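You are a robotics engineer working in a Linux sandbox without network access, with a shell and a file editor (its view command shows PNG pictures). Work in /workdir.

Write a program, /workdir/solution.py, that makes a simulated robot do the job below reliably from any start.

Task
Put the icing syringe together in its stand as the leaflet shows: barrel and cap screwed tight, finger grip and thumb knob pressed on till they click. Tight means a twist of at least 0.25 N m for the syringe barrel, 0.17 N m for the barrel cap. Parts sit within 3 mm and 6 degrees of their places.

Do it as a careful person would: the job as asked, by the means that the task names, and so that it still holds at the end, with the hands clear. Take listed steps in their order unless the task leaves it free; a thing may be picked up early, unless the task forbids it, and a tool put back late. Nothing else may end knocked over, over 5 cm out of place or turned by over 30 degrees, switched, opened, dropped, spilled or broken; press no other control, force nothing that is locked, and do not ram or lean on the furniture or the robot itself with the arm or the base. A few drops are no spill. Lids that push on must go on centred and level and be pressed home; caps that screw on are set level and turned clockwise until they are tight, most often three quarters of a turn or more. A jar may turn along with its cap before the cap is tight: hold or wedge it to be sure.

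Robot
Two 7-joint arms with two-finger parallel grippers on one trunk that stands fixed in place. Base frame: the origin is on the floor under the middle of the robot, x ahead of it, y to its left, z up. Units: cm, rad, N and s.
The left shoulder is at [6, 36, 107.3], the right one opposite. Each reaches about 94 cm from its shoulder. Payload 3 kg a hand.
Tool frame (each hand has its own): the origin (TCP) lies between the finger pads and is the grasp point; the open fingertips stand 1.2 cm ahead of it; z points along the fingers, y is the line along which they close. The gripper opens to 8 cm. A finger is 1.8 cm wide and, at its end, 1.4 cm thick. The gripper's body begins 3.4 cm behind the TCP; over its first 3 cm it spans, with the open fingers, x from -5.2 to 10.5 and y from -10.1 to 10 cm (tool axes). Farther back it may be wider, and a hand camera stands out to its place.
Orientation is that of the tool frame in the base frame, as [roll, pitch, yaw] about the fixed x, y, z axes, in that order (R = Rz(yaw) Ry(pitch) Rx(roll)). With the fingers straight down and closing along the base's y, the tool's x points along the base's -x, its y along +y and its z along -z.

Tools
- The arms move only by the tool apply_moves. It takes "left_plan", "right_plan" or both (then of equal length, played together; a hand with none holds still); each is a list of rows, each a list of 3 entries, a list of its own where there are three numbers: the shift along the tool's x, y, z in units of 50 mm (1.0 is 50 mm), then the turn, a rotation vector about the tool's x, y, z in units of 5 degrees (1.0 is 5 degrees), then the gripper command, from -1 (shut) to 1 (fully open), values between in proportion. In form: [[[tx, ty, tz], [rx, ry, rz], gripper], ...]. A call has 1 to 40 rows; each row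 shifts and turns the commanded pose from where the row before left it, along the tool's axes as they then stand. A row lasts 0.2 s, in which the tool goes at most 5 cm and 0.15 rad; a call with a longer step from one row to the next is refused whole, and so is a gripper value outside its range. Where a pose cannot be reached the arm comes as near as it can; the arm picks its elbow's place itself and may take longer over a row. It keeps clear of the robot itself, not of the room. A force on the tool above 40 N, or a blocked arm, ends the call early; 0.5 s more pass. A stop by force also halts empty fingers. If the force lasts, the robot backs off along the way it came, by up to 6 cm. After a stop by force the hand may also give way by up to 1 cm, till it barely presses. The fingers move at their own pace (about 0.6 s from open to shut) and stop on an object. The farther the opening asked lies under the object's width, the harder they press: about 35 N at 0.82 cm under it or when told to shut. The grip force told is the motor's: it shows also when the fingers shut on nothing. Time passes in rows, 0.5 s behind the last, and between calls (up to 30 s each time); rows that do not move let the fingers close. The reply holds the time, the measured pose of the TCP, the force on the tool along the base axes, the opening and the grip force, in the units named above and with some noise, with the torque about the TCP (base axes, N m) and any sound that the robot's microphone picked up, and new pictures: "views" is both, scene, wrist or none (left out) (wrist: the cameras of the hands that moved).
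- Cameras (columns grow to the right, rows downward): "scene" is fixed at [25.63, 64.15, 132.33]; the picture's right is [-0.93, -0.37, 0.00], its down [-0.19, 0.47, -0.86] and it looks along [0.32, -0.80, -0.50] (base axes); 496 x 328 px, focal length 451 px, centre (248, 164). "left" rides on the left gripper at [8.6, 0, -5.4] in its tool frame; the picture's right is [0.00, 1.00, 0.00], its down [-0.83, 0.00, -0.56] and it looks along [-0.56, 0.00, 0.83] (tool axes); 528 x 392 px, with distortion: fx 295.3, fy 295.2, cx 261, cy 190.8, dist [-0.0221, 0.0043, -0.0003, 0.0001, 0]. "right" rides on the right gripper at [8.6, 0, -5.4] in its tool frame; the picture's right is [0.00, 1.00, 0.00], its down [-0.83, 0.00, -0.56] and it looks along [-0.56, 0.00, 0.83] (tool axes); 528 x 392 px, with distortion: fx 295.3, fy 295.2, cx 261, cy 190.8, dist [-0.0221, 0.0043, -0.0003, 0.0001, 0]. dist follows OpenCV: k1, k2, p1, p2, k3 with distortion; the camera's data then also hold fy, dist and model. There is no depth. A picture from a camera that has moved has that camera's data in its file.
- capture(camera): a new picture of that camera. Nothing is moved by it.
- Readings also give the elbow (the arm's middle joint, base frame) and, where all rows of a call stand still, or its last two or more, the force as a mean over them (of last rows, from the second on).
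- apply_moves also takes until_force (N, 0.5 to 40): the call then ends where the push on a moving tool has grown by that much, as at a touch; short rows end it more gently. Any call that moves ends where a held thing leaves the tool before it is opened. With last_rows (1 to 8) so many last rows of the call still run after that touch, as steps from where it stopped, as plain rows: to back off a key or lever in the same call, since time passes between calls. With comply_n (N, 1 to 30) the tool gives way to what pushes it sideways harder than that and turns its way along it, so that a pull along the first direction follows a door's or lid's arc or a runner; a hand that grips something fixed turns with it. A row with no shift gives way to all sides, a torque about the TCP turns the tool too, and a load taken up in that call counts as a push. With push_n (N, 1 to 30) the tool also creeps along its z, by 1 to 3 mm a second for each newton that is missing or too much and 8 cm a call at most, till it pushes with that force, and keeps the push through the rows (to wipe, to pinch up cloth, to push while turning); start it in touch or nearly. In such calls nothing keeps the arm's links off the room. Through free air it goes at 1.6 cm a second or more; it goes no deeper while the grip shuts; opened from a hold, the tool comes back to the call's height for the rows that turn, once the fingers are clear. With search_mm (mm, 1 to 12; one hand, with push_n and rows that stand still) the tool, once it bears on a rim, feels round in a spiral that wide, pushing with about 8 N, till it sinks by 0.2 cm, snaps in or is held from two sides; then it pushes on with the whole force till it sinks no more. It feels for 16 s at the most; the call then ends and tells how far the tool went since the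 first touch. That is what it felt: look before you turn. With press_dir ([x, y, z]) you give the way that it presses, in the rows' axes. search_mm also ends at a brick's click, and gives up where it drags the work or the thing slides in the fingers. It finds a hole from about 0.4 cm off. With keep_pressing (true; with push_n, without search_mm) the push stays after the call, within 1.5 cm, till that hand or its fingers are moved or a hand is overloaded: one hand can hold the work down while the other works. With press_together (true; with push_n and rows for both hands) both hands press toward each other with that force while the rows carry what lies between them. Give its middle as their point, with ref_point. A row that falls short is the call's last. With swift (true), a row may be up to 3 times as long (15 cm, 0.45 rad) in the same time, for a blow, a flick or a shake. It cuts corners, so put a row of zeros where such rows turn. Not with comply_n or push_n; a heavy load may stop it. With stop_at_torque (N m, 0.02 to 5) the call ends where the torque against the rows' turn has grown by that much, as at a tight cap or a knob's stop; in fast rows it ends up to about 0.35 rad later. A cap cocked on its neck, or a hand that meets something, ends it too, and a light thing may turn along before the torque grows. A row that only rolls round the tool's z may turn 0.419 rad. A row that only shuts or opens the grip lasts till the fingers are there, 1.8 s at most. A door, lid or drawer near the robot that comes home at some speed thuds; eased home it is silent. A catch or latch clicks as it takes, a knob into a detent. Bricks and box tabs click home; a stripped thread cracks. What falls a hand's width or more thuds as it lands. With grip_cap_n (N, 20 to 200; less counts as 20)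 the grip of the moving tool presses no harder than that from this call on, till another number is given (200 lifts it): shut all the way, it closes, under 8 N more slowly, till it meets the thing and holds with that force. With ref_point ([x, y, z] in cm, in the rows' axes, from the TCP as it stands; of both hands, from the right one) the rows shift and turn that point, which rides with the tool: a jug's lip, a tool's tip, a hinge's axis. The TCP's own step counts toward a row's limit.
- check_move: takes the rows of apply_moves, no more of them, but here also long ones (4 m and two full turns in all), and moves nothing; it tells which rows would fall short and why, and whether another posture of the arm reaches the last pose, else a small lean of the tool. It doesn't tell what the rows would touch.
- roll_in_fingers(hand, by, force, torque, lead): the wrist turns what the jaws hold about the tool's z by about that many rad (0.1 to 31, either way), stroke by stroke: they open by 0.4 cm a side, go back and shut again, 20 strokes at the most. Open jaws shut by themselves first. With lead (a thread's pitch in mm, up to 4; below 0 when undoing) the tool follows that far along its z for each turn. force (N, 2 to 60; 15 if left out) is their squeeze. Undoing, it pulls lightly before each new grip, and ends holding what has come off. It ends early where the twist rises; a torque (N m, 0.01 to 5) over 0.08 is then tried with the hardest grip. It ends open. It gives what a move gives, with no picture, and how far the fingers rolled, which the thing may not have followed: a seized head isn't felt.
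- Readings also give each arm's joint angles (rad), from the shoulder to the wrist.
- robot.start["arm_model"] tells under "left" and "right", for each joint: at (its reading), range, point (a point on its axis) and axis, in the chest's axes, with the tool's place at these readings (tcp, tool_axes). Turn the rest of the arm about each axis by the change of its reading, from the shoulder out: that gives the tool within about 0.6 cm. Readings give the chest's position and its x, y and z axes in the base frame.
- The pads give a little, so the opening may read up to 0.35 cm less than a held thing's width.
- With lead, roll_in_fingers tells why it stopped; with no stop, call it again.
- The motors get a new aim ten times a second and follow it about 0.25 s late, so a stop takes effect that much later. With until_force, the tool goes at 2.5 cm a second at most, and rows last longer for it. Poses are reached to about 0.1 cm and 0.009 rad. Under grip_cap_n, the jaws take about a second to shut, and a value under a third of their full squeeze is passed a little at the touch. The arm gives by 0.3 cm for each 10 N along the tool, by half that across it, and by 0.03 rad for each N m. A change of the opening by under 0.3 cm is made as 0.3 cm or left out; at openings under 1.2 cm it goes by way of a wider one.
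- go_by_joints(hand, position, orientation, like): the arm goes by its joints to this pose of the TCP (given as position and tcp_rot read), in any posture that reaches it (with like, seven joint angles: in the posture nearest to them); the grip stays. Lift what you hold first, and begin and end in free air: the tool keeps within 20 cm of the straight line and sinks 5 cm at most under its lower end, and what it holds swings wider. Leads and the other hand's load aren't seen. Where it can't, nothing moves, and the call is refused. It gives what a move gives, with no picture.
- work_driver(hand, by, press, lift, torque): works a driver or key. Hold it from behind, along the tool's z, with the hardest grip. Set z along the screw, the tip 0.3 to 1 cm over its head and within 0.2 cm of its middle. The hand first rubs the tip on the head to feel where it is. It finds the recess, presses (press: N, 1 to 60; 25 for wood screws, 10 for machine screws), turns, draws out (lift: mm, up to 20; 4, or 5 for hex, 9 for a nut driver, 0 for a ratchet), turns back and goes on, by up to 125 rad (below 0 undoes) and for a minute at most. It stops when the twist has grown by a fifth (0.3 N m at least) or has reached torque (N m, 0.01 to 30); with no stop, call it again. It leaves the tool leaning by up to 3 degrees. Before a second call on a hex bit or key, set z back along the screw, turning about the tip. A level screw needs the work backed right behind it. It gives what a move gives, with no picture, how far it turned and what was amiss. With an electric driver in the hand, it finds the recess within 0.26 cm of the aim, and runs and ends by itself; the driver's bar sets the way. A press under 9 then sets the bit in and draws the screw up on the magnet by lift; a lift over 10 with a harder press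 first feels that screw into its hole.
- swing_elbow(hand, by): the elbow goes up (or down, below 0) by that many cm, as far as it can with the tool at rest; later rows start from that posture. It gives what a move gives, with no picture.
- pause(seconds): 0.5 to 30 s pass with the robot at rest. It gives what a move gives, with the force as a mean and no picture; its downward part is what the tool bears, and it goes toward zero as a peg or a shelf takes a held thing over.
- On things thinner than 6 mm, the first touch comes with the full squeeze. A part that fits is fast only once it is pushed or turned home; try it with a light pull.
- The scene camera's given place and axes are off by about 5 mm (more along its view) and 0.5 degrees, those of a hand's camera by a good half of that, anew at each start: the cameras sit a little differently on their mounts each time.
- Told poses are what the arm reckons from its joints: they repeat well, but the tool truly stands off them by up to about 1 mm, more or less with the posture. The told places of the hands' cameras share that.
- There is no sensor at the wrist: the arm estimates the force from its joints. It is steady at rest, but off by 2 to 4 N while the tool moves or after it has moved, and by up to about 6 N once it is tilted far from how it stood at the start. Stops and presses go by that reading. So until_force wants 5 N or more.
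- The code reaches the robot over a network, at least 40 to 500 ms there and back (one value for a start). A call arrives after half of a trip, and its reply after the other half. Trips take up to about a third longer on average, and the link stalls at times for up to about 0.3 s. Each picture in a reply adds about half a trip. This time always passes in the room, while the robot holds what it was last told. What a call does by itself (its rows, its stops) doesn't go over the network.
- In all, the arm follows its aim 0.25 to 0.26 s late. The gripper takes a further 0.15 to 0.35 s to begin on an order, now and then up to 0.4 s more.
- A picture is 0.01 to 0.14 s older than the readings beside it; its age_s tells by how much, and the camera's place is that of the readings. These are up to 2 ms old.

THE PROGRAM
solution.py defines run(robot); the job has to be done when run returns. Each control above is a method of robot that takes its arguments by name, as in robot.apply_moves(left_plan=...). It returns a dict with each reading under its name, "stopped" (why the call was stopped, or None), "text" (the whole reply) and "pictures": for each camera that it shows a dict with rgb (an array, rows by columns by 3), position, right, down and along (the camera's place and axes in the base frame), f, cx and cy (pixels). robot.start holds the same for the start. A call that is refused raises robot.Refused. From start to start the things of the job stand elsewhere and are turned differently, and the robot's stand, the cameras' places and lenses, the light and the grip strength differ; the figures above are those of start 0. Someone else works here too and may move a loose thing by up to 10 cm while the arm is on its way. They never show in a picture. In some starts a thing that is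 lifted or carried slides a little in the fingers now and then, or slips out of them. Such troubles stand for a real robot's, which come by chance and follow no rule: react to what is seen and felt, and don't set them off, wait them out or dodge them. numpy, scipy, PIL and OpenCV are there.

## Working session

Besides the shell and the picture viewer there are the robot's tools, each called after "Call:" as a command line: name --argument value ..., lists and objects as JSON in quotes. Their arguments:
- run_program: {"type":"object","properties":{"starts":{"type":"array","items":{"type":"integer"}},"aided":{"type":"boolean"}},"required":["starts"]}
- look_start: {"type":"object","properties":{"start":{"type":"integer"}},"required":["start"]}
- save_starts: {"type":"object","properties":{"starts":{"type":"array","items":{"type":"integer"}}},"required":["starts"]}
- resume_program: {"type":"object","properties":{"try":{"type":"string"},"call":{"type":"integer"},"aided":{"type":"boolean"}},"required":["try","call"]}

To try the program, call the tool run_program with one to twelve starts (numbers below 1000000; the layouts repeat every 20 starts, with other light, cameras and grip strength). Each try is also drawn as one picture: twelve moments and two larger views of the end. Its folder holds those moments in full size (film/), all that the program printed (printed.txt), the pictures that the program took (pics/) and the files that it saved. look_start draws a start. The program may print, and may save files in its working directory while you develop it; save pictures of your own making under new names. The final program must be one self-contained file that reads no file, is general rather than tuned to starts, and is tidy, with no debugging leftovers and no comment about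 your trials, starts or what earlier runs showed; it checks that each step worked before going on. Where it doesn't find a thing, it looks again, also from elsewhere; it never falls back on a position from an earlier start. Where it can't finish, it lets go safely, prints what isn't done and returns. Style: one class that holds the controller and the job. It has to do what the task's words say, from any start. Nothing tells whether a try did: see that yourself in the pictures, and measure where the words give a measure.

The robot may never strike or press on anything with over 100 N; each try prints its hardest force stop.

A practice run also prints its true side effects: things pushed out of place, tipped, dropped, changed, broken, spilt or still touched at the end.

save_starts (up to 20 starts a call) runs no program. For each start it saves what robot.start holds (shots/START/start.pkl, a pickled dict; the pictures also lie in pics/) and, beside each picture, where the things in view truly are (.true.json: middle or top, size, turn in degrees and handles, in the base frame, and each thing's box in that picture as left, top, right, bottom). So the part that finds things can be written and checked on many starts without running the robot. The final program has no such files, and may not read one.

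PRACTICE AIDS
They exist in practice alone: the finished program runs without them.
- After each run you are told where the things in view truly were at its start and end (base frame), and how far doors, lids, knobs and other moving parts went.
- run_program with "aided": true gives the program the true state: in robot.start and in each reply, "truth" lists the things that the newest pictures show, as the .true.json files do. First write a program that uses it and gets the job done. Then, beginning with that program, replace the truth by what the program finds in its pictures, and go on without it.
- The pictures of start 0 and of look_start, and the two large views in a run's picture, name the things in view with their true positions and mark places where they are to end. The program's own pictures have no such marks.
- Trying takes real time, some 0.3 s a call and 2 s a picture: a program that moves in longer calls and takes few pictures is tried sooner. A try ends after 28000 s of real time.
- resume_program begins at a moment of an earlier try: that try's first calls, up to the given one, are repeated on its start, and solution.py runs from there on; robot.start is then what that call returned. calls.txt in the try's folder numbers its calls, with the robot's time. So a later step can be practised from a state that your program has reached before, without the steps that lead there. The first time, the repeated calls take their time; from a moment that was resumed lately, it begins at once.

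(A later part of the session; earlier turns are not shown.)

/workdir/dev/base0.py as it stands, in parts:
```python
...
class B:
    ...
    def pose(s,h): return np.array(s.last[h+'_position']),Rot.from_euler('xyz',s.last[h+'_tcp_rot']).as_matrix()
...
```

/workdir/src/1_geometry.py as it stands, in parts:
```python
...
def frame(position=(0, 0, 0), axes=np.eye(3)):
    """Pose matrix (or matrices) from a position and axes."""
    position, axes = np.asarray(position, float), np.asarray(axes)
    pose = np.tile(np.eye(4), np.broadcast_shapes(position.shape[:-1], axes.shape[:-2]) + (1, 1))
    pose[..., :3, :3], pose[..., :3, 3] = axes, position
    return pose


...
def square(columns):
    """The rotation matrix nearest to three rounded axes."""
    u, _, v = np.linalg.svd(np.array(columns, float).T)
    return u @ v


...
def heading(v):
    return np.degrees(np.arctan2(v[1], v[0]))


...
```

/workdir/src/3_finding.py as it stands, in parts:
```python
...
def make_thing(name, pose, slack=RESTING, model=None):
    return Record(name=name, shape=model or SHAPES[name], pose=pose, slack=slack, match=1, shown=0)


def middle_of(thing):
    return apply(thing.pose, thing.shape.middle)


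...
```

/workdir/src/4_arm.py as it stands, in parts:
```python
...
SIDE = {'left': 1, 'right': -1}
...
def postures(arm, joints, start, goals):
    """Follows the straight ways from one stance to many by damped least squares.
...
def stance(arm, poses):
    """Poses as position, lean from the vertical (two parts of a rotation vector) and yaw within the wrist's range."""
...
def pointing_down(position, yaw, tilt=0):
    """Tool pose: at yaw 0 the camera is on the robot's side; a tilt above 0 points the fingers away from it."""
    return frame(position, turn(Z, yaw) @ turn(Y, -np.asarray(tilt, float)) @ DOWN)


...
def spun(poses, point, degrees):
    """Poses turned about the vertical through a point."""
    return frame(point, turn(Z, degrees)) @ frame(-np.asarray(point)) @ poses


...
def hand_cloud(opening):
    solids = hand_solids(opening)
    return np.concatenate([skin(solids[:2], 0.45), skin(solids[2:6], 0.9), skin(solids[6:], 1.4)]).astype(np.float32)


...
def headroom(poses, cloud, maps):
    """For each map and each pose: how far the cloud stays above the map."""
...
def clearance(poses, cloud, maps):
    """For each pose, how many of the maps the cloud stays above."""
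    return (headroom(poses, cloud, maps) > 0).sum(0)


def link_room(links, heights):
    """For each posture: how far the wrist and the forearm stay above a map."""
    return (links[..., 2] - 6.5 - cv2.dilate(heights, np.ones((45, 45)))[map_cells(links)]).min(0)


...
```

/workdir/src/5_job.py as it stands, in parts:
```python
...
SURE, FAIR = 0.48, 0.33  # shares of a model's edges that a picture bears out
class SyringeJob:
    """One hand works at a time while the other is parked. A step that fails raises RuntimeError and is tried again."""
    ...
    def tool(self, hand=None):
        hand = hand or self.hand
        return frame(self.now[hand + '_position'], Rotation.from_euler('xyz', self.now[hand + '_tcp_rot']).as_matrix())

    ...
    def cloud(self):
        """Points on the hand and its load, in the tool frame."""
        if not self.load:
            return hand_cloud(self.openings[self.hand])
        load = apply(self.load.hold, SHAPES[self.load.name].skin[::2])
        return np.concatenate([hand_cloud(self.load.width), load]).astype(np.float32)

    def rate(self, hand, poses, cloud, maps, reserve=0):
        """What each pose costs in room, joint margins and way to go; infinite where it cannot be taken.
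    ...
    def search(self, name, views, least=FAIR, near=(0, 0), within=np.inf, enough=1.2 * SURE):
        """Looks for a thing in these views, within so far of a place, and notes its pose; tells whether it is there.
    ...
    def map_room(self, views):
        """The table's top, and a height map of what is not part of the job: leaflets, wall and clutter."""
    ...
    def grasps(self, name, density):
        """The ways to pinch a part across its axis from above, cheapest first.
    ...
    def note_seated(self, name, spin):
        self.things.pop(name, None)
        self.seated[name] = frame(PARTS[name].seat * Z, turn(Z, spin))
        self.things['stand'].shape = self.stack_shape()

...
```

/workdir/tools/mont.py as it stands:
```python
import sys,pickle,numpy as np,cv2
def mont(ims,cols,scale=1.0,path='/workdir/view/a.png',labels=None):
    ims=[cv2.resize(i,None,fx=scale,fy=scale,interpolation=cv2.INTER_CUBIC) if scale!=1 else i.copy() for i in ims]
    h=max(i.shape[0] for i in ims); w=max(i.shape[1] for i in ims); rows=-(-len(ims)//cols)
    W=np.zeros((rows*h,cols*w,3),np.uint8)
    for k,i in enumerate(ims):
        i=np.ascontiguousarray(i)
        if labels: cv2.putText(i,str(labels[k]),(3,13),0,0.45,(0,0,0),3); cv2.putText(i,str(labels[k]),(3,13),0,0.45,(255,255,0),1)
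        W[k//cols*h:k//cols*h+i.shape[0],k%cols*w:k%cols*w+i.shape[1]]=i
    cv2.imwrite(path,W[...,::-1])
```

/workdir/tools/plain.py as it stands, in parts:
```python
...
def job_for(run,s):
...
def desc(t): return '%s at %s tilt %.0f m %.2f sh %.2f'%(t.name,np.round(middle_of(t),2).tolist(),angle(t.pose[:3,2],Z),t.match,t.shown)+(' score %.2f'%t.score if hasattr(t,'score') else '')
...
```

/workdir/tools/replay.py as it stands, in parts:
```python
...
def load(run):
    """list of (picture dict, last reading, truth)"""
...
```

View /workdir/view/a.png

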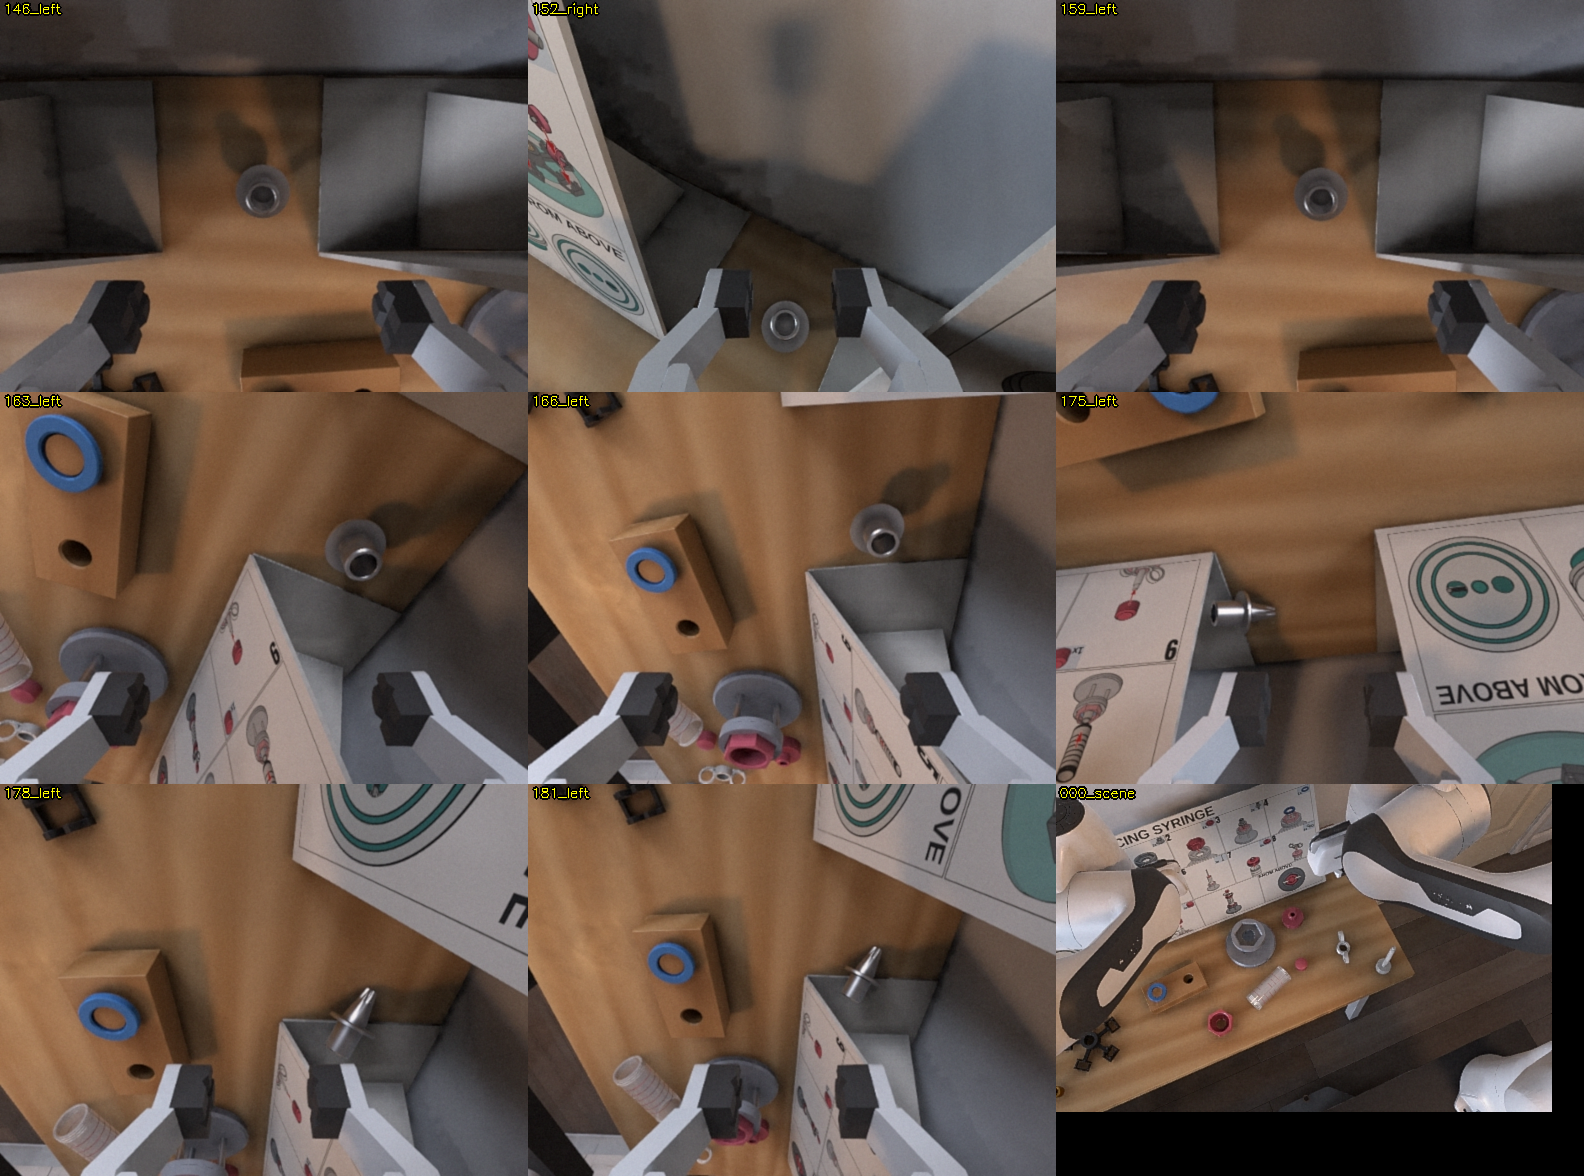

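```bash
cd /workdir && cat > tools/r249.py <<'E'
import sys,pickle,os,time; sys.path[:0]=['/workdir/tools']
exec(open('/workdir/tools/plain.py').read())
f='/tmp/job249.pkl'
def parked(job):
    st=job.robot.start; job.now=dict(st)
    for h,a in job.arms.items():
        q=np.array([st[h+'_joint angles']]); g=pointing_down((34,59*a.side,108),-55*a.side,15); s0,s1=stance(a,job.tool(h)),stance(a,g)
        q=postures(a,q[0],s0,s1[None])[0]
        job.now[h+'_joint angles']=q[0].tolist(); job.now[h+'_position']=g[:3,3].tolist(); job.now[h+'_tcp_rot']=Rotation.from_matrix(g[:3,:3]).as_euler('xyz').tolist()
def job249():
    if not os.path.exists(f):
        job,V=job_for('044_start249',9); L=list(V.values())
        for n in ('ring','cap','knob','barrel','plunger','grip','nozzle','seal'): job.search(n,L[:8])
        job.map_room(L[:8])
        job.things.pop('ring'); 
        job.search('nozzle',[V[146],V[152]],FAIR,np.array([70.,22.]),14); up=job.things['nozzle'].pose; print(desc(job.things['nozzle']))
        job.search('nozzle',[V[175],V[178]],FAIR,np.array([70.,22.]),14); down=job.things['nozzle'].pose; print(desc(job.things['nozzle']))
        pickle.dump(({n:t.pose for n,t in job.things.items()},[t.pose for t in job.leaflets],job.table,job.backdrop,up,down),open(f,'wb'))
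    job=SyringeJob(Record(start=pickle.load(open('/workdir/shots/9/start.pkl','rb'))))
    th,lf,job.table,job.backdrop,up,down=pickle.load(open(f,'rb')); job.things={n:make_thing(n,p) for n,p in th.items()}; job.leaflets=[make_thing('leaflet',p) for p in lf]
    job.note_seated('ring',0); parked(job)
    return job,up,down
if __name__=='__main__':
    job,up,down=job249()
    for n,t in job.things.items(): print(n,np.round(middle_of(t),1))
    for l in job.leaflets: print(np.round(l.pose[:3,3],2),heading(l.pose[:3,0]))
    job.things['nozzle']=make_thing('nozzle',up)
    for d in (0,1,5):
        t=time.time(); g=job.grasps('nozzle',d); print(d,len(g),'%.1fs'%(time.time()-t),[(x.hand,round(x.slant),x.kind,round(x.cost,1)) for x in g[:8]])
    h=job.backdrop; im=np.clip((h-74)*8,0,255).astype(np.uint8); cv2.imwrite('/workdir/view/a.png',cv2.resize(im[::-1,::-1],None,fx=2,fy=2,interpolation=0))
E
timeout 550 python3 tools/r249.py; cat shots/9/pics/000_scene.true.json | python3 -c "
import json,sys
for t in json.load(sys.stdin): print(t)" | cut -c1-260
```

```text
nozzle at [70.77, 22.83, 76.94] tilt 0 m 0.53 sh 1.00 score 0.50
nozzle at [70.67, 19.46, 75.59] tilt 64 m 0.52 sh 0.82 score 0.44
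stand [56.7 -1.  77.8]
cap [ 58.6 -12.5  75.3]
knob [47.2 -9.7 74.9]
barrel [44.8 -0.8 75.9]
plunger [ 39.2 -26.8  80.7]
grip [ 47.  -20.3  75.3]
nozzle [70.7 19.5 75.6]
seal [52.7 21.6 78.4]
holder [52.9 18.1 76.2]
[71.88 -2.78 73.98] -89.91966397198175
[71.81 52.47 74.03] -89.98290430648424
0 0 0.1s []
1 1 1.0s [('right', 48, 0, np.float64(5.0))]
5 0 5.0s []
time_s
things
```

```bash
cd /workdir && python3 - <<'E'
import json,glob
for s in range(20):
    seen={}
    for f in glob.glob('shots/%d/pics/*.true.json'%s):
        for t in json.load(open(f))['things']: seen[t['name']]=t
    for n,t in seen.items():
        if 'nozzle' in n: print(s,n,{k:v for k,v in t.items() if k not in('name','box')})
E
cat > /tmp/m.py <<'E'
import sys,cv2; sys.path[:0]=['/workdir/tools']
from mont import mont
n=['006_left','009_left','013_left','016_left','022_right','026_right']
mont([cv2.imread('/workdir/runs/044_start249/pics/%s.png'%k)[...,::-1] for k in n],3,0.8,labels=n)
E
python3 /tmp/m.py
```

```text
0 nozzle ring {'centre': [55.6, 10.5, 75.1], 'size': [5.0, 5.8, 2.1], 'yaw': 36.0, 'tilt': 0, 'foot_top_z': [74.0, 76.1]}
0 star nozzle {'centre': [48.7, 2.9, 76.8], 'size': [3.9, 3.9, 5.7], 'yaw': 87.0, 'tilt': 0, 'foot_top_z': [74.0, 79.7]}
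0 nozzle holder {'centre': [66.2, 17.3, 76.2], 'size': [13.0, 6.0, 4.4], 'yaw': -79.0, 'tilt': 0, 'foot_top_z': [74.0, 78.4]}
1 nozzle ring {'centre': [41.0, 12.5, 75.1], 'size': [5.0, 5.8, 2.1], 'yaw': -93.0, 'tilt': 0, 'foot_top_z': [74.0, 76.1]}
1 star nozzle {'centre': [43.3, 22.9, 76.8], 'size': [3.9, 3.9, 5.7], 'yaw': -137.0, 'tilt': 0, 'foot_top_z': [74.0, 79.7]}
1 nozzle holder {'centre': [54.9, 15.2, 76.2], 'size': [13.0, 6.0, 4.4], 'yaw': -90.0, 'tilt': 0, 'foot_top_z': [74.0, 78.4]}
2 nozzle ring {'centre': [47.5, -0.6, 75.1], 'size': [5.0, 5.8, 2.1], 'yaw': -7.0, 'tilt': 0, 'foot_top_z': [74.0, 76.1]}
2 star nozzle {'centre': [58.1, 24.8, 75.7], 'size': [3.9, 3.9, 5.7], 'yaw': -52.0, 'tilt': 63, 'foot_top_z': [72.6, 78.7]}
2 nozzle holder {'centre': [53.2, 28.8, 76.2], 'size': [13.0, 6.0, 4.4], 'yaw': -96.0, 'tilt': 0, 'foot_top_z': [74.0, 78.4]}
3 nozzle ring {'centre': [44.4, 17.0, 75.1], 'size': [5.0, 5.8, 2.1], 'yaw': 134.0, 'tilt': 0, 'foot_top_z': [74.0, 76.1]}
3 star nozzle {'centre': [57.7, 2.7, 76.8], 'size': [3.9, 3.9, 5.7], 'yaw': 15.0, 'tilt': 0, 'foot_top_z': [74.0, 79.7]}
3 nozzle holder {'centre': [55.2, 17.9, 76.2], 'size': [13.0, 6.0, 4.4], 'yaw': -81.0, 'tilt': 0, 'foot_top_z': [74.0, 78.4]}
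4 nozzle ring {'centre': [52.2, 21.2, 75.1], 'size': [5.0, 5.8, 2.1], 'yaw': -169.0, 'tilt': 0, 'foot_top_z': [74.0, 76.1]}
4 star nozzle {'centre': [55.3, -6.4, 76.8], 'size': [3.9, 3.9, 5.7], 'yaw': -63.0, 'tilt': 0, 'foot_top_z': [74.0, 79.7]}
4 nozzle holder {'centre': [65.6, 25.0, 76.2], 'size': [13.0, 6.0, 4.4], 'yaw': -89.0, 'tilt': 0, 'foot_top_z': [74.0, 78.4]}
5 nozzle ring {'centre': [50.8, 2.2, 75.1], 'size': [5.0, 5.8, 2.1], 'yaw': -178.0, 'tilt': 0, 'foot_top_z': [74.0, 76.1]}
5 star nozzle {'centre': [57.8, 2.5, 75.7], 'size': [3.9, 3.9, 5.7], 'yaw': 31.0, 'tilt': 63, 'foot_top_z': [72.1, 79.2]}
5 nozzle holder {'centre': [64.8, 7.7, 76.2], 'size': [13.0, 6.0, 4.4], 'yaw': -102.0, 'tilt': 0, 'foot_top_z': [74.0, 78.4]}
6 nozzle ring {'centre': [39.2, 2.2, 75.1], 'size': [5.0, 5.8, 2.1], 'yaw': -164.0, 'tilt': 0, 'foot_top_z': [74.0, 76.1]}
6 star nozzle {'centre': [44.0, 26.4, 76.8], 'size': [3.9, 3.9, 5.7], 'yaw': 112.0, 'tilt': 0, 'foot_top_z': [74.0, 79.7]}
6 nozzle holder {'centre': [54.5, 13.5, 76.2], 'size': [13.0, 6.0, 4.4], 'yaw': -90.0, 'tilt': 0, 'foot_top_z': [74.0, 78.4]}
7 nozzle ring {'centre': [39.4, 18.3, 75.1], 'size': [5.0, 5.8, 2.1], 'yaw': 147.0, 'tilt': 0, 'foot_top_z': [74.0, 76.1]}
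7 star nozzle {'centre': [54.4, 15.6, 75.7], 'size': [3.9, 3.9, 5.7], 'yaw': 115.0, 'tilt': 63, 'foot_top_z': [72.3, 79.0]}
7 nozzle holder {'centre': [51.7, 25.7, 76.2], 'size': [13.0, 6.0, 4.4], 'yaw': -97.0, 'tilt': 0, 'foot_top_z': [74.0, 78.4]}
8 nozzle ring {'centre': [41.9, 14.2, 75.1], 'size': [5.0, 5.8, 2.1], 'yaw': 39.0, 'tilt': 0, 'foot_top_z': [74.0, 76.1]}
8 star nozzle {'centre': [54.8, 25.1, 76.8], 'size': [3.9, 3.9, 5.7], 'yaw': 141.0, 'tilt': 0, 'foot_top_z': [74.0, 79.7]}
8 nozzle holder {'centre': [53.2, 8.8, 76.2], 'size': [13.0, 6.0, 4.4], 'yaw': -81.0, 'tilt': 0, 'foot_top_z': [74.0, 78.4]}
9 nozzle ring {'centre': [41.8, 11.7, 75.1], 'size': [5.0, 5.8, 2.1], 'yaw': 126.0, 'tilt': 0, 'foot_top_z': [74.0, 76.1]}
9 star nozzle {'centre': [70.7, 22.8, 76.8], 'size': [3.9, 3.9, 5.7], 'yaw': 171.0, 'tilt': 0, 'foot_top_z': [74.0, 79.7]}
9 nozzle holder {'centre': [53.0, 18.0, 76.2], 'size': [13.0, 6.0, 4.4], 'yaw': -86.0, 'tilt': 0, 'foot_top_z': [74.0, 78.4]}
10 nozzle ring {'centre': [48.1, -5.3, 75.1], 'size': [5.0, 5.8, 2.1], 'yaw': -53.0, 'tilt': 0, 'foot_top_z': [74.0, 76.1]}
10 star nozzle {'centre': [65.9, -10.1, 76.8], 'size': [3.9, 3.9, 5.7], 'yaw': -86.0, 'tilt': 0, 'foot_top_z': [74.0, 79.7]}
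10 nozzle holder {'centre': [59.0, 23.5, 76.2], 'size': [13.0, 6.0, 4.4], 'yaw': -87.0, 'tilt': 0, 'foot_top_z': [74.0, 78.4]}
11 nozzle ring {'centre': [48.7, -2.4, 75.1], 'size': [5.0, 5.8, 2.1], 'yaw': 63.0, 'tilt': 0, 'foot_top_z': [74.0, 76.1]}
11 star nozzle {'centre': [50.3, 26.7, 76.8], 'size': [3.9, 3.9, 5.7], 'yaw': 46.0, 'tilt': 0, 'foot_top_z': [74.0, 79.7]}
11 nozzle holder {'centre': [59.3, 23.3, 76.2], 'size': [13.0, 6.0, 4.4], 'yaw': -93.0, 'tilt': 0, 'foot_top_z': [74.0, 78.4]}
12 nozzle ring {'centre': [43.7, 13.3, 75.1], 'size': [5.0, 5.8, 2.1], 'yaw': -156.0, 'tilt': 0, 'foot_top_z': [74.0, 76.1]}
12 star nozzle {'centre': [51.1, -4.7, 76.8], 'size': [3.9, 3.9, 5.7], 'yaw': 145.0, 'tilt': 0, 'foot_top_z': [74.0, 79.7]}
12 nozzle holder {'centre': [56.7, 24.4, 76.2], 'size': [13.0, 6.0, 4.4], 'yaw': -100.0, 'tilt': 0, 'foot_top_z': [74.0, 78.4]}
13 nozzle ring {'centre': [52.6, -8.4, 75.1], 'size': [5.0, 5.8, 2.1], 'yaw': -32.0, 'tilt': 0, 'foot_top_z': [74.0, 76.1]}
13 star nozzle {'centre': [49.7, 22.8, 76.8], 'size': [3.9, 3.9, 5.7], 'yaw': 10.0, 'tilt': 0, 'foot_top_z': [74.0, 79.7]}
13 nozzle holder {'centre': [52.4, 10.3, 76.2], 'size': [13.0, 6.0, 4.4], 'yaw': -91.0, 'tilt': 0, 'foot_top_z': [74.0, 78.4]}
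14 nozzle ring {'centre': [67.9, 40.0, 75.1], 'size': [5.0, 5.8, 2.1], 'yaw': -164.0, 'tilt': 0, 'foot_top_z': [74.0, 76.1]}
14 star nozzle {'centre': [41.1, 28.9, 76.8], 'size': [3.9, 3.9, 5.7], 'yaw': 103.0, 'tilt': 0, 'foot_top_z': [74.0, 79.7]}
14 nozzle holder {'centre': [51.5, 32.0, 76.2], 'size': [13.0, 6.0, 4.4], 'yaw': -120.0, 'tilt': 0, 'foot_top_z': [74.0, 78.4]}
15 nozzle ring {'centre': [53.6, -18.7, 75.1], 'size': [5.0, 5.8, 2.1], 'yaw': 175.0, 'tilt': 0, 'foot_top_z': [74.0, 76.1]}
15 nozzle holder {'centre': [47.1, 8.3, 76.2], 'size': [13.0, 6.0, 4.4], 'yaw': -87.0, 'tilt': 0, 'foot_top_z': [74.0, 78.4]}
16 nozzle ring {'centre': [45.5, 32.8, 75.1], 'size': [5.0, 5.8, 2.1], 'yaw': 84.0, 'tilt': 0, 'foot_top_z': [74.0, 76.1]}
16 star nozzle {'centre': [42.4, 12.6, 76.8], 'size': [3.9, 3.9, 5.7], 'yaw': 167.0, 'tilt': 0, 'foot_top_z': [74.0, 79.7]}
16 nozzle holder {'centre': [58.4, 31.2, 76.2], 'size': [13.0, 6.0, 4.4], 'yaw': -100.0, 'tilt': 0, 'foot_top_z': [74.0, 78.4]}
17 nozzle ring {'centre': [64.0, 41.8, 75.1], 'size': [5.0, 5.8, 2.1], 'yaw': -104.0, 'tilt': 0, 'foot_top_z': [74.0, 76.1]}
17 star nozzle {'centre': [44.8, 28.1, 76.8], 'size': [3.9, 3.9, 5.7], 'yaw': 118.0, 'tilt': 0, 'foot_top_z': [74.0, 79.7]}
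17 nozzle holder {'centre': [56.2, 24.9, 76.2], 'size': [13.0, 6.0, 4.4], 'yaw': -72.0, 'tilt': 0, 'foot_top_z': [74.0, 78.4]}
18 nozzle ring {'centre': [49.7, 18.5, 75.1], 'size': [5.0, 5.8, 2.1], 'yaw': 173.0, 'tilt': 0, 'foot_top_z': [74.0, 76.1]}
18 star nozzle {'centre': [59.4, -19.3, 76.8], 'size': [3.9, 3.9, 5.7], 'yaw': 140.0, 'tilt': 0, 'foot_top_z': [74.0, 79.7]}
18 nozzle holder {'centre': [61.2, 8.2, 76.2], 'size': [13.0, 6.0, 4.4], 'yaw': -81.0, 'tilt': 0, 'foot_top_z': [74.0, 78.4]}
19 nozzle ring {'centre': [41.2, -1.9, 75.1], 'size': [5.0, 5.8, 2.1], 'yaw': 113.0, 'tilt': 0, 'foot_top_z': [74.0, 76.1]}
19 star nozzle {'centre': [54.1, -0.7, 76.8], 'size': [3.9, 3.9, 5.7], 'yaw': 119.0, 'tilt': 0, 'foot_top_z': [74.0, 79.7]}
19 nozzle holder {'centre': [56.2, 11.5, 76.2], 'size': [13.0, 6.0, 4.4], 'yaw': -101.0, 'tilt': 0, 'foot_top_z': [74.0, 78.4]}
```

View /workdir/view/a.png

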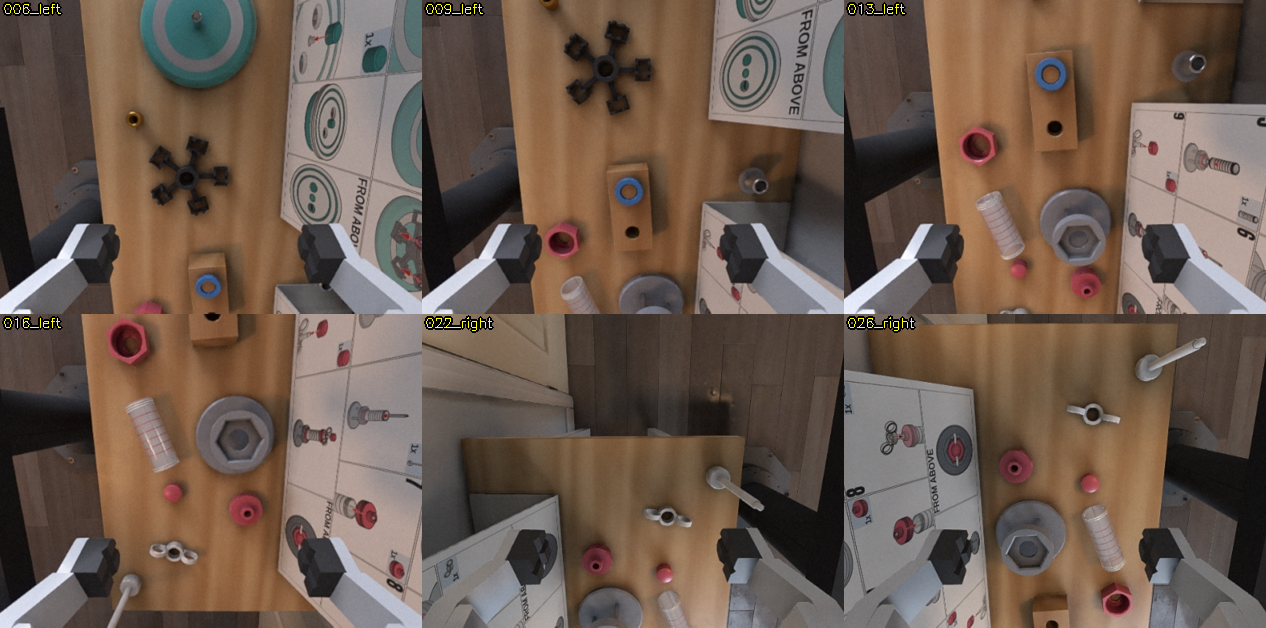

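```bash
cd /workdir && cat > /tmp/t1.py <<'E'
__name__='x'
exec(open('/workdir/tools/r249.py').read())
job,up,down=job249(); job.things['nozzle']=make_thing('nozzle',up)
maps=job.maps(['nozzle'],(0,0.25,0.75)); p=up[:3,3]+5.2*Z; cloud=hand_cloud(3.0)
print(job.arms['left'].limits)
for hand in SIDE:
  arm=job.arms[hand]
  print(hand)
  for yaw in range(0,360,15):
    for tilt in (-75,-68,-60,-52,-45,-30,30,45,52,60,68,75):
        P=(pointing_down(p,yaw,tilt)@frame(-0.75*Z))[None]
        room=headroom(P,cloud,maps)[:,0]
        if room[0]<0: continue
        j,miss,links=postures(arm,job.now[hand+'_joint angles'],stance(arm,job.tool(hand)),stance(arm,P))
        m=np.minimum(j-arm.limits[:,0],arm.limits[:,1]-j)[0]
        print(yaw,tilt,np.round(room,1),'miss %.3f'%miss[0],'margin %.2f j%d'%(m.min(),m.argmin()+1),'link %.1f'%link_room(links,maps[1])[0],np.round(j[0],2))
E
python3 /tmp/t1.py; grep -h "nozzle" runs/0*_start{9,49,69,109,229}/log.txt 2>/dev/null | head -40 | cut -c1-200
```

```text
[[-2.86234  2.86234]
 [-1.72788  1.72788]
 [-2.86234  2.86234]
 [ 0.10472  3.03687]
 [-2.86234  2.86234]
 [-0.57596  3.12414]
 [-3.64774  2.07694]]
left
180 -68 [ 0.9  0.6 -3.6] miss 0.798 margin 0.00 j1 link -3.6 [ 2.86 -1.03 -2.67  2.15  0.27 -0.58 -3.5 ]
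180 -60 [ 1.7  0.9 -3.8] miss 0.566 margin 0.00 j1 link -1.2 [ 2.86 -0.99 -2.64  2.11  0.37 -0.58 -3.59]
180 -52 [ 1.1  0.2 -3.9] miss 0.416 margin 0.00 j1 link 1.6 [ 2.86 -0.94 -2.64  2.08  0.52 -0.58 -3.65]
right
180 -68 [ 0.9  0.6 -3.6] miss 1.015 margin 0.00 j6 link 4.3 [ 0.9   1.43  0.06  0.8   1.48 -0.58 -3.38]
180 -60 [ 1.7  0.9 -3.8] miss 1.198 margin 0.00 j6 link 7.6 [ 0.78  1.38  0.26  0.82  1.51 -0.57 -3.4 ]
180 -52 [ 1.1  0.2 -3.9] miss 0.000 margin 0.19 j2 link -1.6 [ 1.22  1.54 -0.94  0.87  0.15  0.45 -1.93]
 search True nozzle at [70.77, 22.79, 76.86] tilt 0.0 yaw 11.2 m 0.60 sh 1.00 | true [70.7, 22.8, 76.8] t0 y171 (3.0s)
> mount nozzle t297 cpu111 #127 left
 > pick nozzle t297 cpu111 #127 left
  > inspect nozzle t297 cpu117 #127 left
   search True nozzle at [70.74, 22.74, 76.9] tilt 0.0 yaw -3.2 m 0.59 sh 1.00 | true [70.7, 22.8, 76.8] t0 y171 (3.2s)
  track True nozzle at [70.68, 22.75, 76.86] tilt 0.0 yaw -3.2 m 0.55 sh 1.00 | true [70.7, 22.8, 76.8] t0 y171 (0.0s)
  search True nozzle at [68.82, 22.05, 75.93] tilt 120.4 yaw 101.3 m 0.42 sh 1.00 | true [69.3, 22.1, 75.7] t63 y137 (5.4s)
  track False nozzle at [68.82, 22.05, 75.93] tilt 120.4 yaw -34.1 m 0.42 sh 1.00 | true [69.3, 22.1, 75.7] t63 y137 (5.5s)
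  search True nozzle at [69.42, 22.14, 75.41] tilt 63.7 yaw -85.4 m 0.40 sh 1.00 | true [69.3, 22.1, 75.7] t63 y137 (4.9s)
  track False nozzle at [69.42, 22.14, 75.41] tilt 63.7 yaw -40.3 m 0.40 sh 1.00 | true [69.3, 22.1, 75.7] t63 y137 (5.0s)
  track True nozzle at [69.56, 22.16, 75.8] tilt 67.3 yaw -42.7 m 0.49 sh 1.00 | true [69.3, 22.1, 75.7] t63 y137 (0.0s)
 > insert nozzle t413 cpu145 #168 right
  DROP nozzle 12 18 [66.9, 21.86, 80.2] [60.2, 6.8, 90.99]
  !! send RuntimeError('the nozzle slipped out of the fingers')
> mount nozzle t420 cpu145 #171 right
 > find nozzle t420 cpu145 #171 right
  search True nozzle at [43.26, 8.78, 75.74] tilt 63.1 yaw -70.0 m 0.54 sh 1.00 | true [43.1, 8.7, 75.7] t63 y50 (5.8s)
 is_home False [-13.16, 9.69, -4.08] nozzle at [43.26, 8.78, 75.74] tilt 63.1 yaw -70.0 m 0.54 sh 1.00 | true [43.1, 8.7, 75.7] t63 y50
 > pick nozzle t432 cpu154 #180 right
  track True nozzle at [43.28, 8.75, 75.54] tilt 64.0 yaw -71.3 m 0.55 sh 1.00 | true [43.1, 8.7, 75.7] t63 y50 (0.1s)
 > insert nozzle t455 cpu154 #190 right
  !! send RuntimeError('the nozzle slipped out of the fingers')
> mount nozzle t459 cpu154 #193 right
 > find nozzle t459 cpu154 #193 right
  search True nozzle at [43.3, 14.81, 75.38] tilt 63.4 yaw 80.8 m 0.59 sh 1.00 | true [43.2, 14.7, 75.7] t63 y-97 (4.3s)
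 is_home False [-13.12, 15.72, -4.44] nozzle at [43.3, 14.81, 75.38] tilt 63.4 yaw 80.8 m 0.59 sh 1.00 | true [43.2, 14.7, 75.7] t63 y-97
 > pick nozzle t471 cpu159 #202 right
  track True nozzle at [43.31, 14.67, 75.4] tilt 64.0 yaw 81.3 m 0.58 sh 1.00 | true [43.2, 14.7, 75.7] t63 y-97 (0.1s)
 > insert nozzle t496 cpu159 #216 left
  hold change [0.13, 0.01, -0.18] [-0.1, 0.1, 0.1] m0 0.51 max 0.51 nozzle at [56.37, -0.66, 87.01] tilt 0.2 yaw 1.4 m 1.00 sh 0.00 | true [56.3, -0.6, 87.0] t1 y-176
> confirm nozzle t512 cpu160 #226 left
 is_home True [0.01, 0.03, 0.03] nozzle at [56.47, -0.87, 79.86] tilt 0.3 yaw 10.8 m 0.59 sh 0.78 | true [56.4, -0.8, 79.8] t0 y-176
 is_home True [0.01, 0.03, 0.03] nozzle at [56.47, -0.87, 79.86] tilt 0.3 yaw 10.8 m 0.59 sh 0.78 | true [56.4, -0.8, 79.8] t0 y-176
mounted nozzle ([56.4, -0.8, 79.8], 0, [77.0, 82.7])
 search True nozzle at [70.75, 22.82, 76.86] tilt 0.0 yaw 3.9 m 0.59 sh 1.00 | true [70.7, 22.8, 76.8] t0 y171 (3.0s)
> mount nozzle t151 cpu41 #74 left
 > pick nozzle t151 cpu41 #74 left
  track True nozzle at [70.72, 22.74, 76.93] tilt 0.0 yaw 3.9 m 0.61 sh 1.00 | true [70.7, 22.8, 76.8] t0 y171 (0.0s)
 > insert nozzle t169 cpu42 #84 left
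  hold change [0.14, 0.02, -0.18] [0.3, -1.6, 0.4] m0 0.40 max 0.40 nozzle at [56.57, -1.16, 87.23] tilt 1.4 yaw 4.0 m 1.00 sh 0.00 | true [56.6, -1.1, 86.9] t1 y168
```

```bash
cd /workdir && cat > /tmp/t1.py <<'E'
__name__='x'
exec(open('/workdir/tools/r249.py').read())
job,up,down=job249(); job.things['nozzle']=make_thing('nozzle',up)
maps=job.maps(['nozzle'],(0,0.25,0.75)); cloud=hand_cloud(3.0)
for h,b in ((5.2,.75),(5.2,1.0)):
  p=up[:3,3]+h*Z; print('hold',h,b)
  for skew in (0,):
    G=np.array(list(product(range(0,360,3),range(-75,76,3))))
    P=pointing_down(p,G[:,0],G[:,1])@frame(-b*Z)
    room=headroom(P,cloud,maps); ok=np.flatnonzero(room[0]>0); print(len(ok),(room[1]>0).sum(),(room[2]>0).sum())
    for hand in SIDE:
        arm=job.arms[hand]
        j,miss,links=postures(arm,job.now[hand+'_joint angles'],stance(arm,job.tool(hand)),stance(arm,P[ok]))
        m=np.minimum(j-arm.limits[:,0],arm.limits[:,1]-j); lr=link_room(links,maps[1])
        good=(miss<.003)&(m.min(1)>.03)
        print(hand,[(int(G[i,0]),int(G[i,1]),int((room[:,i]>0).sum()),round(float(m[k].min()),2),round(float(lr[k]),1)) for k,i in enumerate(ok) if good[k]])
    print(sorted(set((int(a),int(b)) for a,b in G[room[1]>0])))
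E
python3 /tmp/t1.py; for r in runs/0*_start{9,29,49,69,109,229}; do [ -f $r/log.txt ] && echo $r && grep -A12 "mount nozzle" $r/log.txt | head -24 | cut -c1-170; done
```

```text
hold 5.2 0.75
22 6 0
left []
right [(177, -54, 1, 0.12, -2.2), (180, -51, 1, 0.26, -0.8), (180, -48, 1, 0.38, 1.6)]
[(180, -69), (180, -66), (180, -63), (180, -60), (180, -57), (180, -54)]
hold 5.2 1.0
33 15 0
left []
right [(0, 45, 1, 0.35, 2.9), (174, -66, 1, 0.06, -4.6), (174, -63, 1, 0.12, -3.6), (177, -54, 1, 0.14, -2.0), (177, -51, 1, 0.37, 1.3), (180, -51, 2, 0.28, -0.5), (180, -48, 2, 0.4, 1.9), (180, -45, 1, 0.38, 2.7), (183, -51, 1, 0.22, -1.4), (183, -48, 1, 0.4, 1.3)]
[(0, 48), (0, 51), (177, -69), (177, -66), (177, -63), (177, -60), (177, -57), (180, -69), (180, -66), (180, -63), (180, -60), (180, -57), (180, -54), (180, -51), (180, -48)]
runs/031_start49
> mount nozzle t297 cpu111 #127 left
 > pick nozzle t297 cpu111 #127 left
  > inspect nozzle t297 cpu117 #127 left
   #130 picture 34
   search True nozzle at [70.74, 22.74, 76.9] tilt 0.0 yaw -3.2 m 0.59 sh 1.00 | true [70.7, 22.8, 76.8] t0 y171 (3.2s)
  shove left [-7.99, 0.36, 0.0] drags True op 0 cost 14.3 (2.6s)
  #133 picture 35
  #137 picture 36
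  track True nozzle at [70.68, 22.75, 76.86] tilt 0.0 yaw -3.2 m 0.55 sh 1.00 | true [70.7, 22.8, 76.8] t0 y171 (0.0s)
  #139 t339 {'until_force': 7} [70.46, 23.4, 82.08] F [0.4, 0.8, -1.0] op 0.0 30.9  
  #140 t341 {'until_force': 5} [70.5, 23.52, 81.58] F [-0.8, 3.3, 0.2] op 0.0 31.1 stopped in row 3 (left hand): touch 
  #141 t344 {'push_n': 5} [62.48, 23.86, 78.72] F [0.1, 1.9, -1.0] op 0.0 31.3  
  plan left kind 0 slant 0 op 3.3 cost 0.6 rest None (0.2s)
--
> mount nozzle t420 cpu145 #171 right
 > find nozzle t420 cpu145 #171 right
  #174 picture 43
  #177 picture 44
  #180 picture 45
  search True barrel at [38.86, -3.24, 75.96] tilt 90.0 yaw -157.9 m 0.62 sh 1.00 | true [38.8, -3.3, 76.0] t90 y22 (2.5s)
  search True nozzle at [43.26, 8.78, 75.74] tilt 63.1 yaw -70.0 m 0.54 sh 1.00 | true [43.1, 8.7, 75.7] t63 y50 (5.8s)
 is_home False [-13.16, 9.69, -4.08] nozzle at [43.26, 8.78, 75.74] tilt 63.1 yaw -70.0 m 0.54 sh 1.00 | true [43.1, 8.7, 75.7] t63 y50
 > pick nozzle t432 cpu154 #180 right
  plan right kind 0 slant 45 op 3.3 cost 1.8 rest None (0.3s)
runs/034_start69
> mount nozzle t151 cpu41 #74 left
 > pick nozzle t151 cpu41 #74 left
  plan left kind 0 slant 53 op 3.0 cost 7.7 rest None (1.0s)
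  #77 picture 21
  #80 picture 22
  track True nozzle at [70.72, 22.74, 76.93] tilt 0.0 yaw 3.9 m 0.61 sh 1.00 | true [70.7, 22.8, 76.8] t0 y171 (0.0s)
  #82 t166 {'until_force': 7} [69.94, 22.76, 79.86] F [-0.2, -1.1, 4.3] op 3.1 0.0  
  #83 t167 {'grip_cap_n': 25} [69.94, 22.75, 79.86] F [-0.4, -0.5, 3.9] op 2.09 24.5  
 > insert nozzle t169 cpu42 #84 left
  #87 picture 23
  #90 picture 24
  hold change [0.14, 0.02, -0.18] [0.3, -1.6, 0.4] m0 0.40 max 0.40 nozzle at [56.57, -1.16, 87.23] tilt 1.4 yaw 4.0 m 1.00 sh 0.00 | true [56.6, -1.1, 86.9] t1 y168
  track True stand at [56.69, -1.11, 77.86] tilt 0.1 yaw 93.7 m 0.57 sh 0.30 | true [56.6, -1.1, 77.2] t0 y-86 (0.0s)
runs/023_start109
> mount nozzle t148 cpu36 #85 left
 > pick nozzle t148 cpu36 #85 left
  plan right kind 0 slant 50 op 3.0 cost 5.9 rest None (1.6s)
  #90 picture 23
  #93 picture 24
  track True nozzle at [70.6, 22.9, 77.14] tilt 0.0 yaw 2.4 m 0.60 sh 1.00 | true [70.7, 22.8, 76.8] t0 y171 (0.0s)
  #97 t178 {'until_force': 7} [69.98, 22.9, 79.99] F [-0.6, 0.7, 2.3] op 2.98 0.1  
  #98 t180 {'grip_cap_n': 25} [70.0, 22.9, 80.0] F [-0.8, 0.8, 2.4] op 2.09 22.8  
 > insert nozzle t181 cpu38 #99 right
  #102 picture 25
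  #105 picture 26
  hold change [0.16, -0.04, -0.17] [-0.2, 0.2, -0.2] m0 0.34 max 0.34 nozzle at [56.57, -0.94, 90.25] tilt 0.1 yaw 3.7 m 1.00 sh 0.00 | true [56.7, -1.0, 89.8] t0 y172
  search False stand at [56.58, -0.91, 78.25] tilt 0.1 yaw 92.1 m 0.47 sh 0.26 | true [56.6, -1.1, 77.2] t0 y-86 (0.5s)
runs/024_start109
> mount nozzle t138 cpu32 #76 right
 > pick nozzle t138 cpu32 #76 right
  !! plan_shove RuntimeError('there is no way to get at the nozzle')
> draw_back t138 cpu34 #76 right
> mount nozzle t143 cpu34 #77 right
 > pick nozzle t143 cpu34 #77 right
  !! plan_shove RuntimeError('there is no way to get at the nozzle')
> draw_back t143 cpu36 #77 right
> mount nozzle t147 cpu36 #78 right
 > pick nozzle t147 cpu36 #78 right
  !! plan_shove RuntimeError('there is no way to get at the nozzle')
> draw_back t147 cpu38 #78 right
> mount nozzle t152 cpu38 #79 right
 > pick nozzle t152 cpu38 #79 right
  !! plan_shove RuntimeError('there is no way to get at the nozzle')
> draw_back t152 cpu39 #79 right
> mount nozzle t154 cpu39 #80 right
 > pick nozzle t154 cpu39 #80 right
  plan right kind 0 slant 54 op 3.0 cost 5.3 rest None (1.5s)
  #83 picture 21
  #86 picture 22
  track True nozzle at [70.78, 22.94, 76.91] tilt 0.0 yaw -1.9 m 0.65 sh 1.00 | true [70.7, 22.8, 76.8] t0 y171 (0.0s)
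  #89 t173 {'until_force': 7} [70.19, 23.01, 79.75] F [-1.5, 0.6, 3.0] op 2.93 0.0  
  #90 t175 {'grip_cap_n': 25} [70.2, 22.98, 79.71] F [-1.7, -0.3, 3.3] op 2.11 22.9  
runs/043_start229
> mount nozzle t123 cpu43 #76 left
 > pick nozzle t123 cpu43 #76 left
  plan left kind 0 slant 53 op 3.0 cost 7.7 rest None (5.9s)
  #79 picture 21
  #82 picture 22
  track True nozzle at [70.71, 22.85, 76.9] tilt 0.0 yaw 11.5 m 0.65 sh 1.00 | true [70.7, 22.8, 76.8] t0 y171 (0.0s)
  #85 t140 {'until_force': 7} [69.93, 22.87, 79.77] F [0.6, 1.3, -2.1] op 2.94 0.1  
  #86 t141 {'grip_cap_n': 25} [69.98, 22.8, 79.8] F [0.6, 1.1, -2.0] op 2.09 22.4  
 > insert nozzle t142 cpu49 #87 left
  #90 picture 23
  #93 picture 24
  hold change [0.0, 0.0, 0.0] [0.0, 0.0, -0.0] m0 0.43 max 0.44 nozzle at [56.72, -1.04, 87.03] tilt 0.1 yaw 15.1 m 1.00 sh 0.00 | true [56.7, -1.0, 87.0] t0 y175
  track True stand at [56.7, -1.03, 77.87] tilt 0.0 yaw 104.2 m 0.51 sh 0.33 | true [56.7, -1.1, 77.2] t0 y-77 (0.1s)
```

```bash
cd /workdir && cat > /tmp/t1.py <<'E'
__name__='x'
exec(open('/workdir/tools/r249.py').read())
job,up,down=job249(); job.things['nozzle']=make_thing('nozzle',up)
p=json.load(open('/workdir/runs/044_start249/pics/152_right.json')); T=frame(p['position'],square([p['right'],p['down'],p['along']]))@np.linalg.inv(CAM)
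arm=job.arms['right']; print(np.round(T,2), np.round(stance(arm,T),2))
job.hand='right'; job.openings['right']=3.0
def goto(T):
    j,miss,_=postures(arm,job.now['right_joint angles'],stance(arm,job.tool()),stance(arm,T[None])); print('miss',miss,np.round(j,2))
    job.now['right_joint angles']=j[0].tolist(); job.now['right_position']=T[:3,3].tolist(); job.now['right_tcp_rot']=Rotation.from_matrix(T[:3,:3]).as_euler('xyz').tolist()
pt=middle_of(job.things['nozzle'])
for when in ('before','after'):
  for s in (30,-30,55,-55,0):
    base=spun(T,pt,-s); lifts=np.array([-16,-13,-10,-6,-3,0,3]); P=frame(np.outer(lifts,Z))@base
    print(when,s,np.round(base[:3,3],1),np.round(job.rate('right',P,job.cloud(),job.maps()),1),clearance(P,job.cloud(),job.maps()))
  goto(T)
E
python3 /tmp/t1.py; cat tools/build.sh; ls dev; cat dev/t_pick.py; cat dev/log*.py | head -120
```

```text
[[ 0.41  0.47  0.78 70.44]
 [ 0.22 -0.88  0.41 22.34]
 [ 0.88  0.   -0.47 93.47]
 [ 0.    0.    0.    1.  ]] [70.44 22.34 93.47  0.5  -0.96  3.63]
before 30 [70.2 22.6 93.5] [inf inf inf 2.6 1.7 1.5 1.1] [0 0 1 2 3 3 4]
before -30 [70.7 22.2 93.5] [inf inf inf inf inf inf inf] [0 0 0 0 0 0 0]
before 55 [70.2 22.8 93.5] [inf inf inf inf inf inf inf] [0 0 0 0 2 3 4]
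before -55 [71.  22.3 93.5] [inf inf inf inf inf inf inf] [0 0 0 0 0 0 0]
before 0 [70.4 22.3 93.5] [inf inf inf inf 4.6 1.8 1.3] [0 0 0 0 1 3 4]
miss [7.35129859e-14] [[ 1.14  1.13 -0.74  1.28 -0.51 -0.18 -1.94]]
after 30 [70.2 22.6 93.5] [inf inf 5.  2.4 1.3 1.1 0.7] [0 0 1 2 3 3 4]
after -30 [70.7 22.2 93.5] [inf inf inf inf inf inf inf] [0 0 0 0 0 0 0]
after 55 [70.2 22.8 93.5] [inf inf inf inf inf inf inf] [0 0 0 0 2 3 4]
after -55 [71.  22.3 93.5] [inf inf inf inf inf inf inf] [0 0 0 0 0 0 0]
after 0 [70.4 22.3 93.5] [inf inf inf inf 4.  1.3 0.7] [0 0 0 0 1 3 4]
miss [2.75582602e-15] [[ 1.14  1.13 -0.74  1.28 -0.51 -0.18 -1.94]]
# sh tools/build.sh [dev]
cd /workdir; cat src/[1-9]_*.py > solution.py; if [ "$1" = dev ]; then cat dev/wrap.py $2 >> solution.py; fi; python -c "import ast;ast.parse(open('solution.py').read())"; wc -l solution.py
base0.py
drop.py
flip.py
geo0.py
kin0.py
t_pick.py
vis0.py
wrap.py
x1.py
x2.py
x3.py
x4.py
x5.py
x6.py

# ---- practice only: resumed; survey, then pick one part up
def _resumed(robot,tr):
    first=_pickle.load(open('/workdir/runs/%s/replies.pkl'%tr,'rb'))
    robot.start={**first,**robot.start}
    return SyringeJob(robot)
def _run(robot):
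    job=_resumed(robot,_TRY); job.attempt(job.survey)
    job.attempt(job.pick,_PART); _p('PICKED',job.load.rest)cat: 'dev/log*.py': No such file or directory
```

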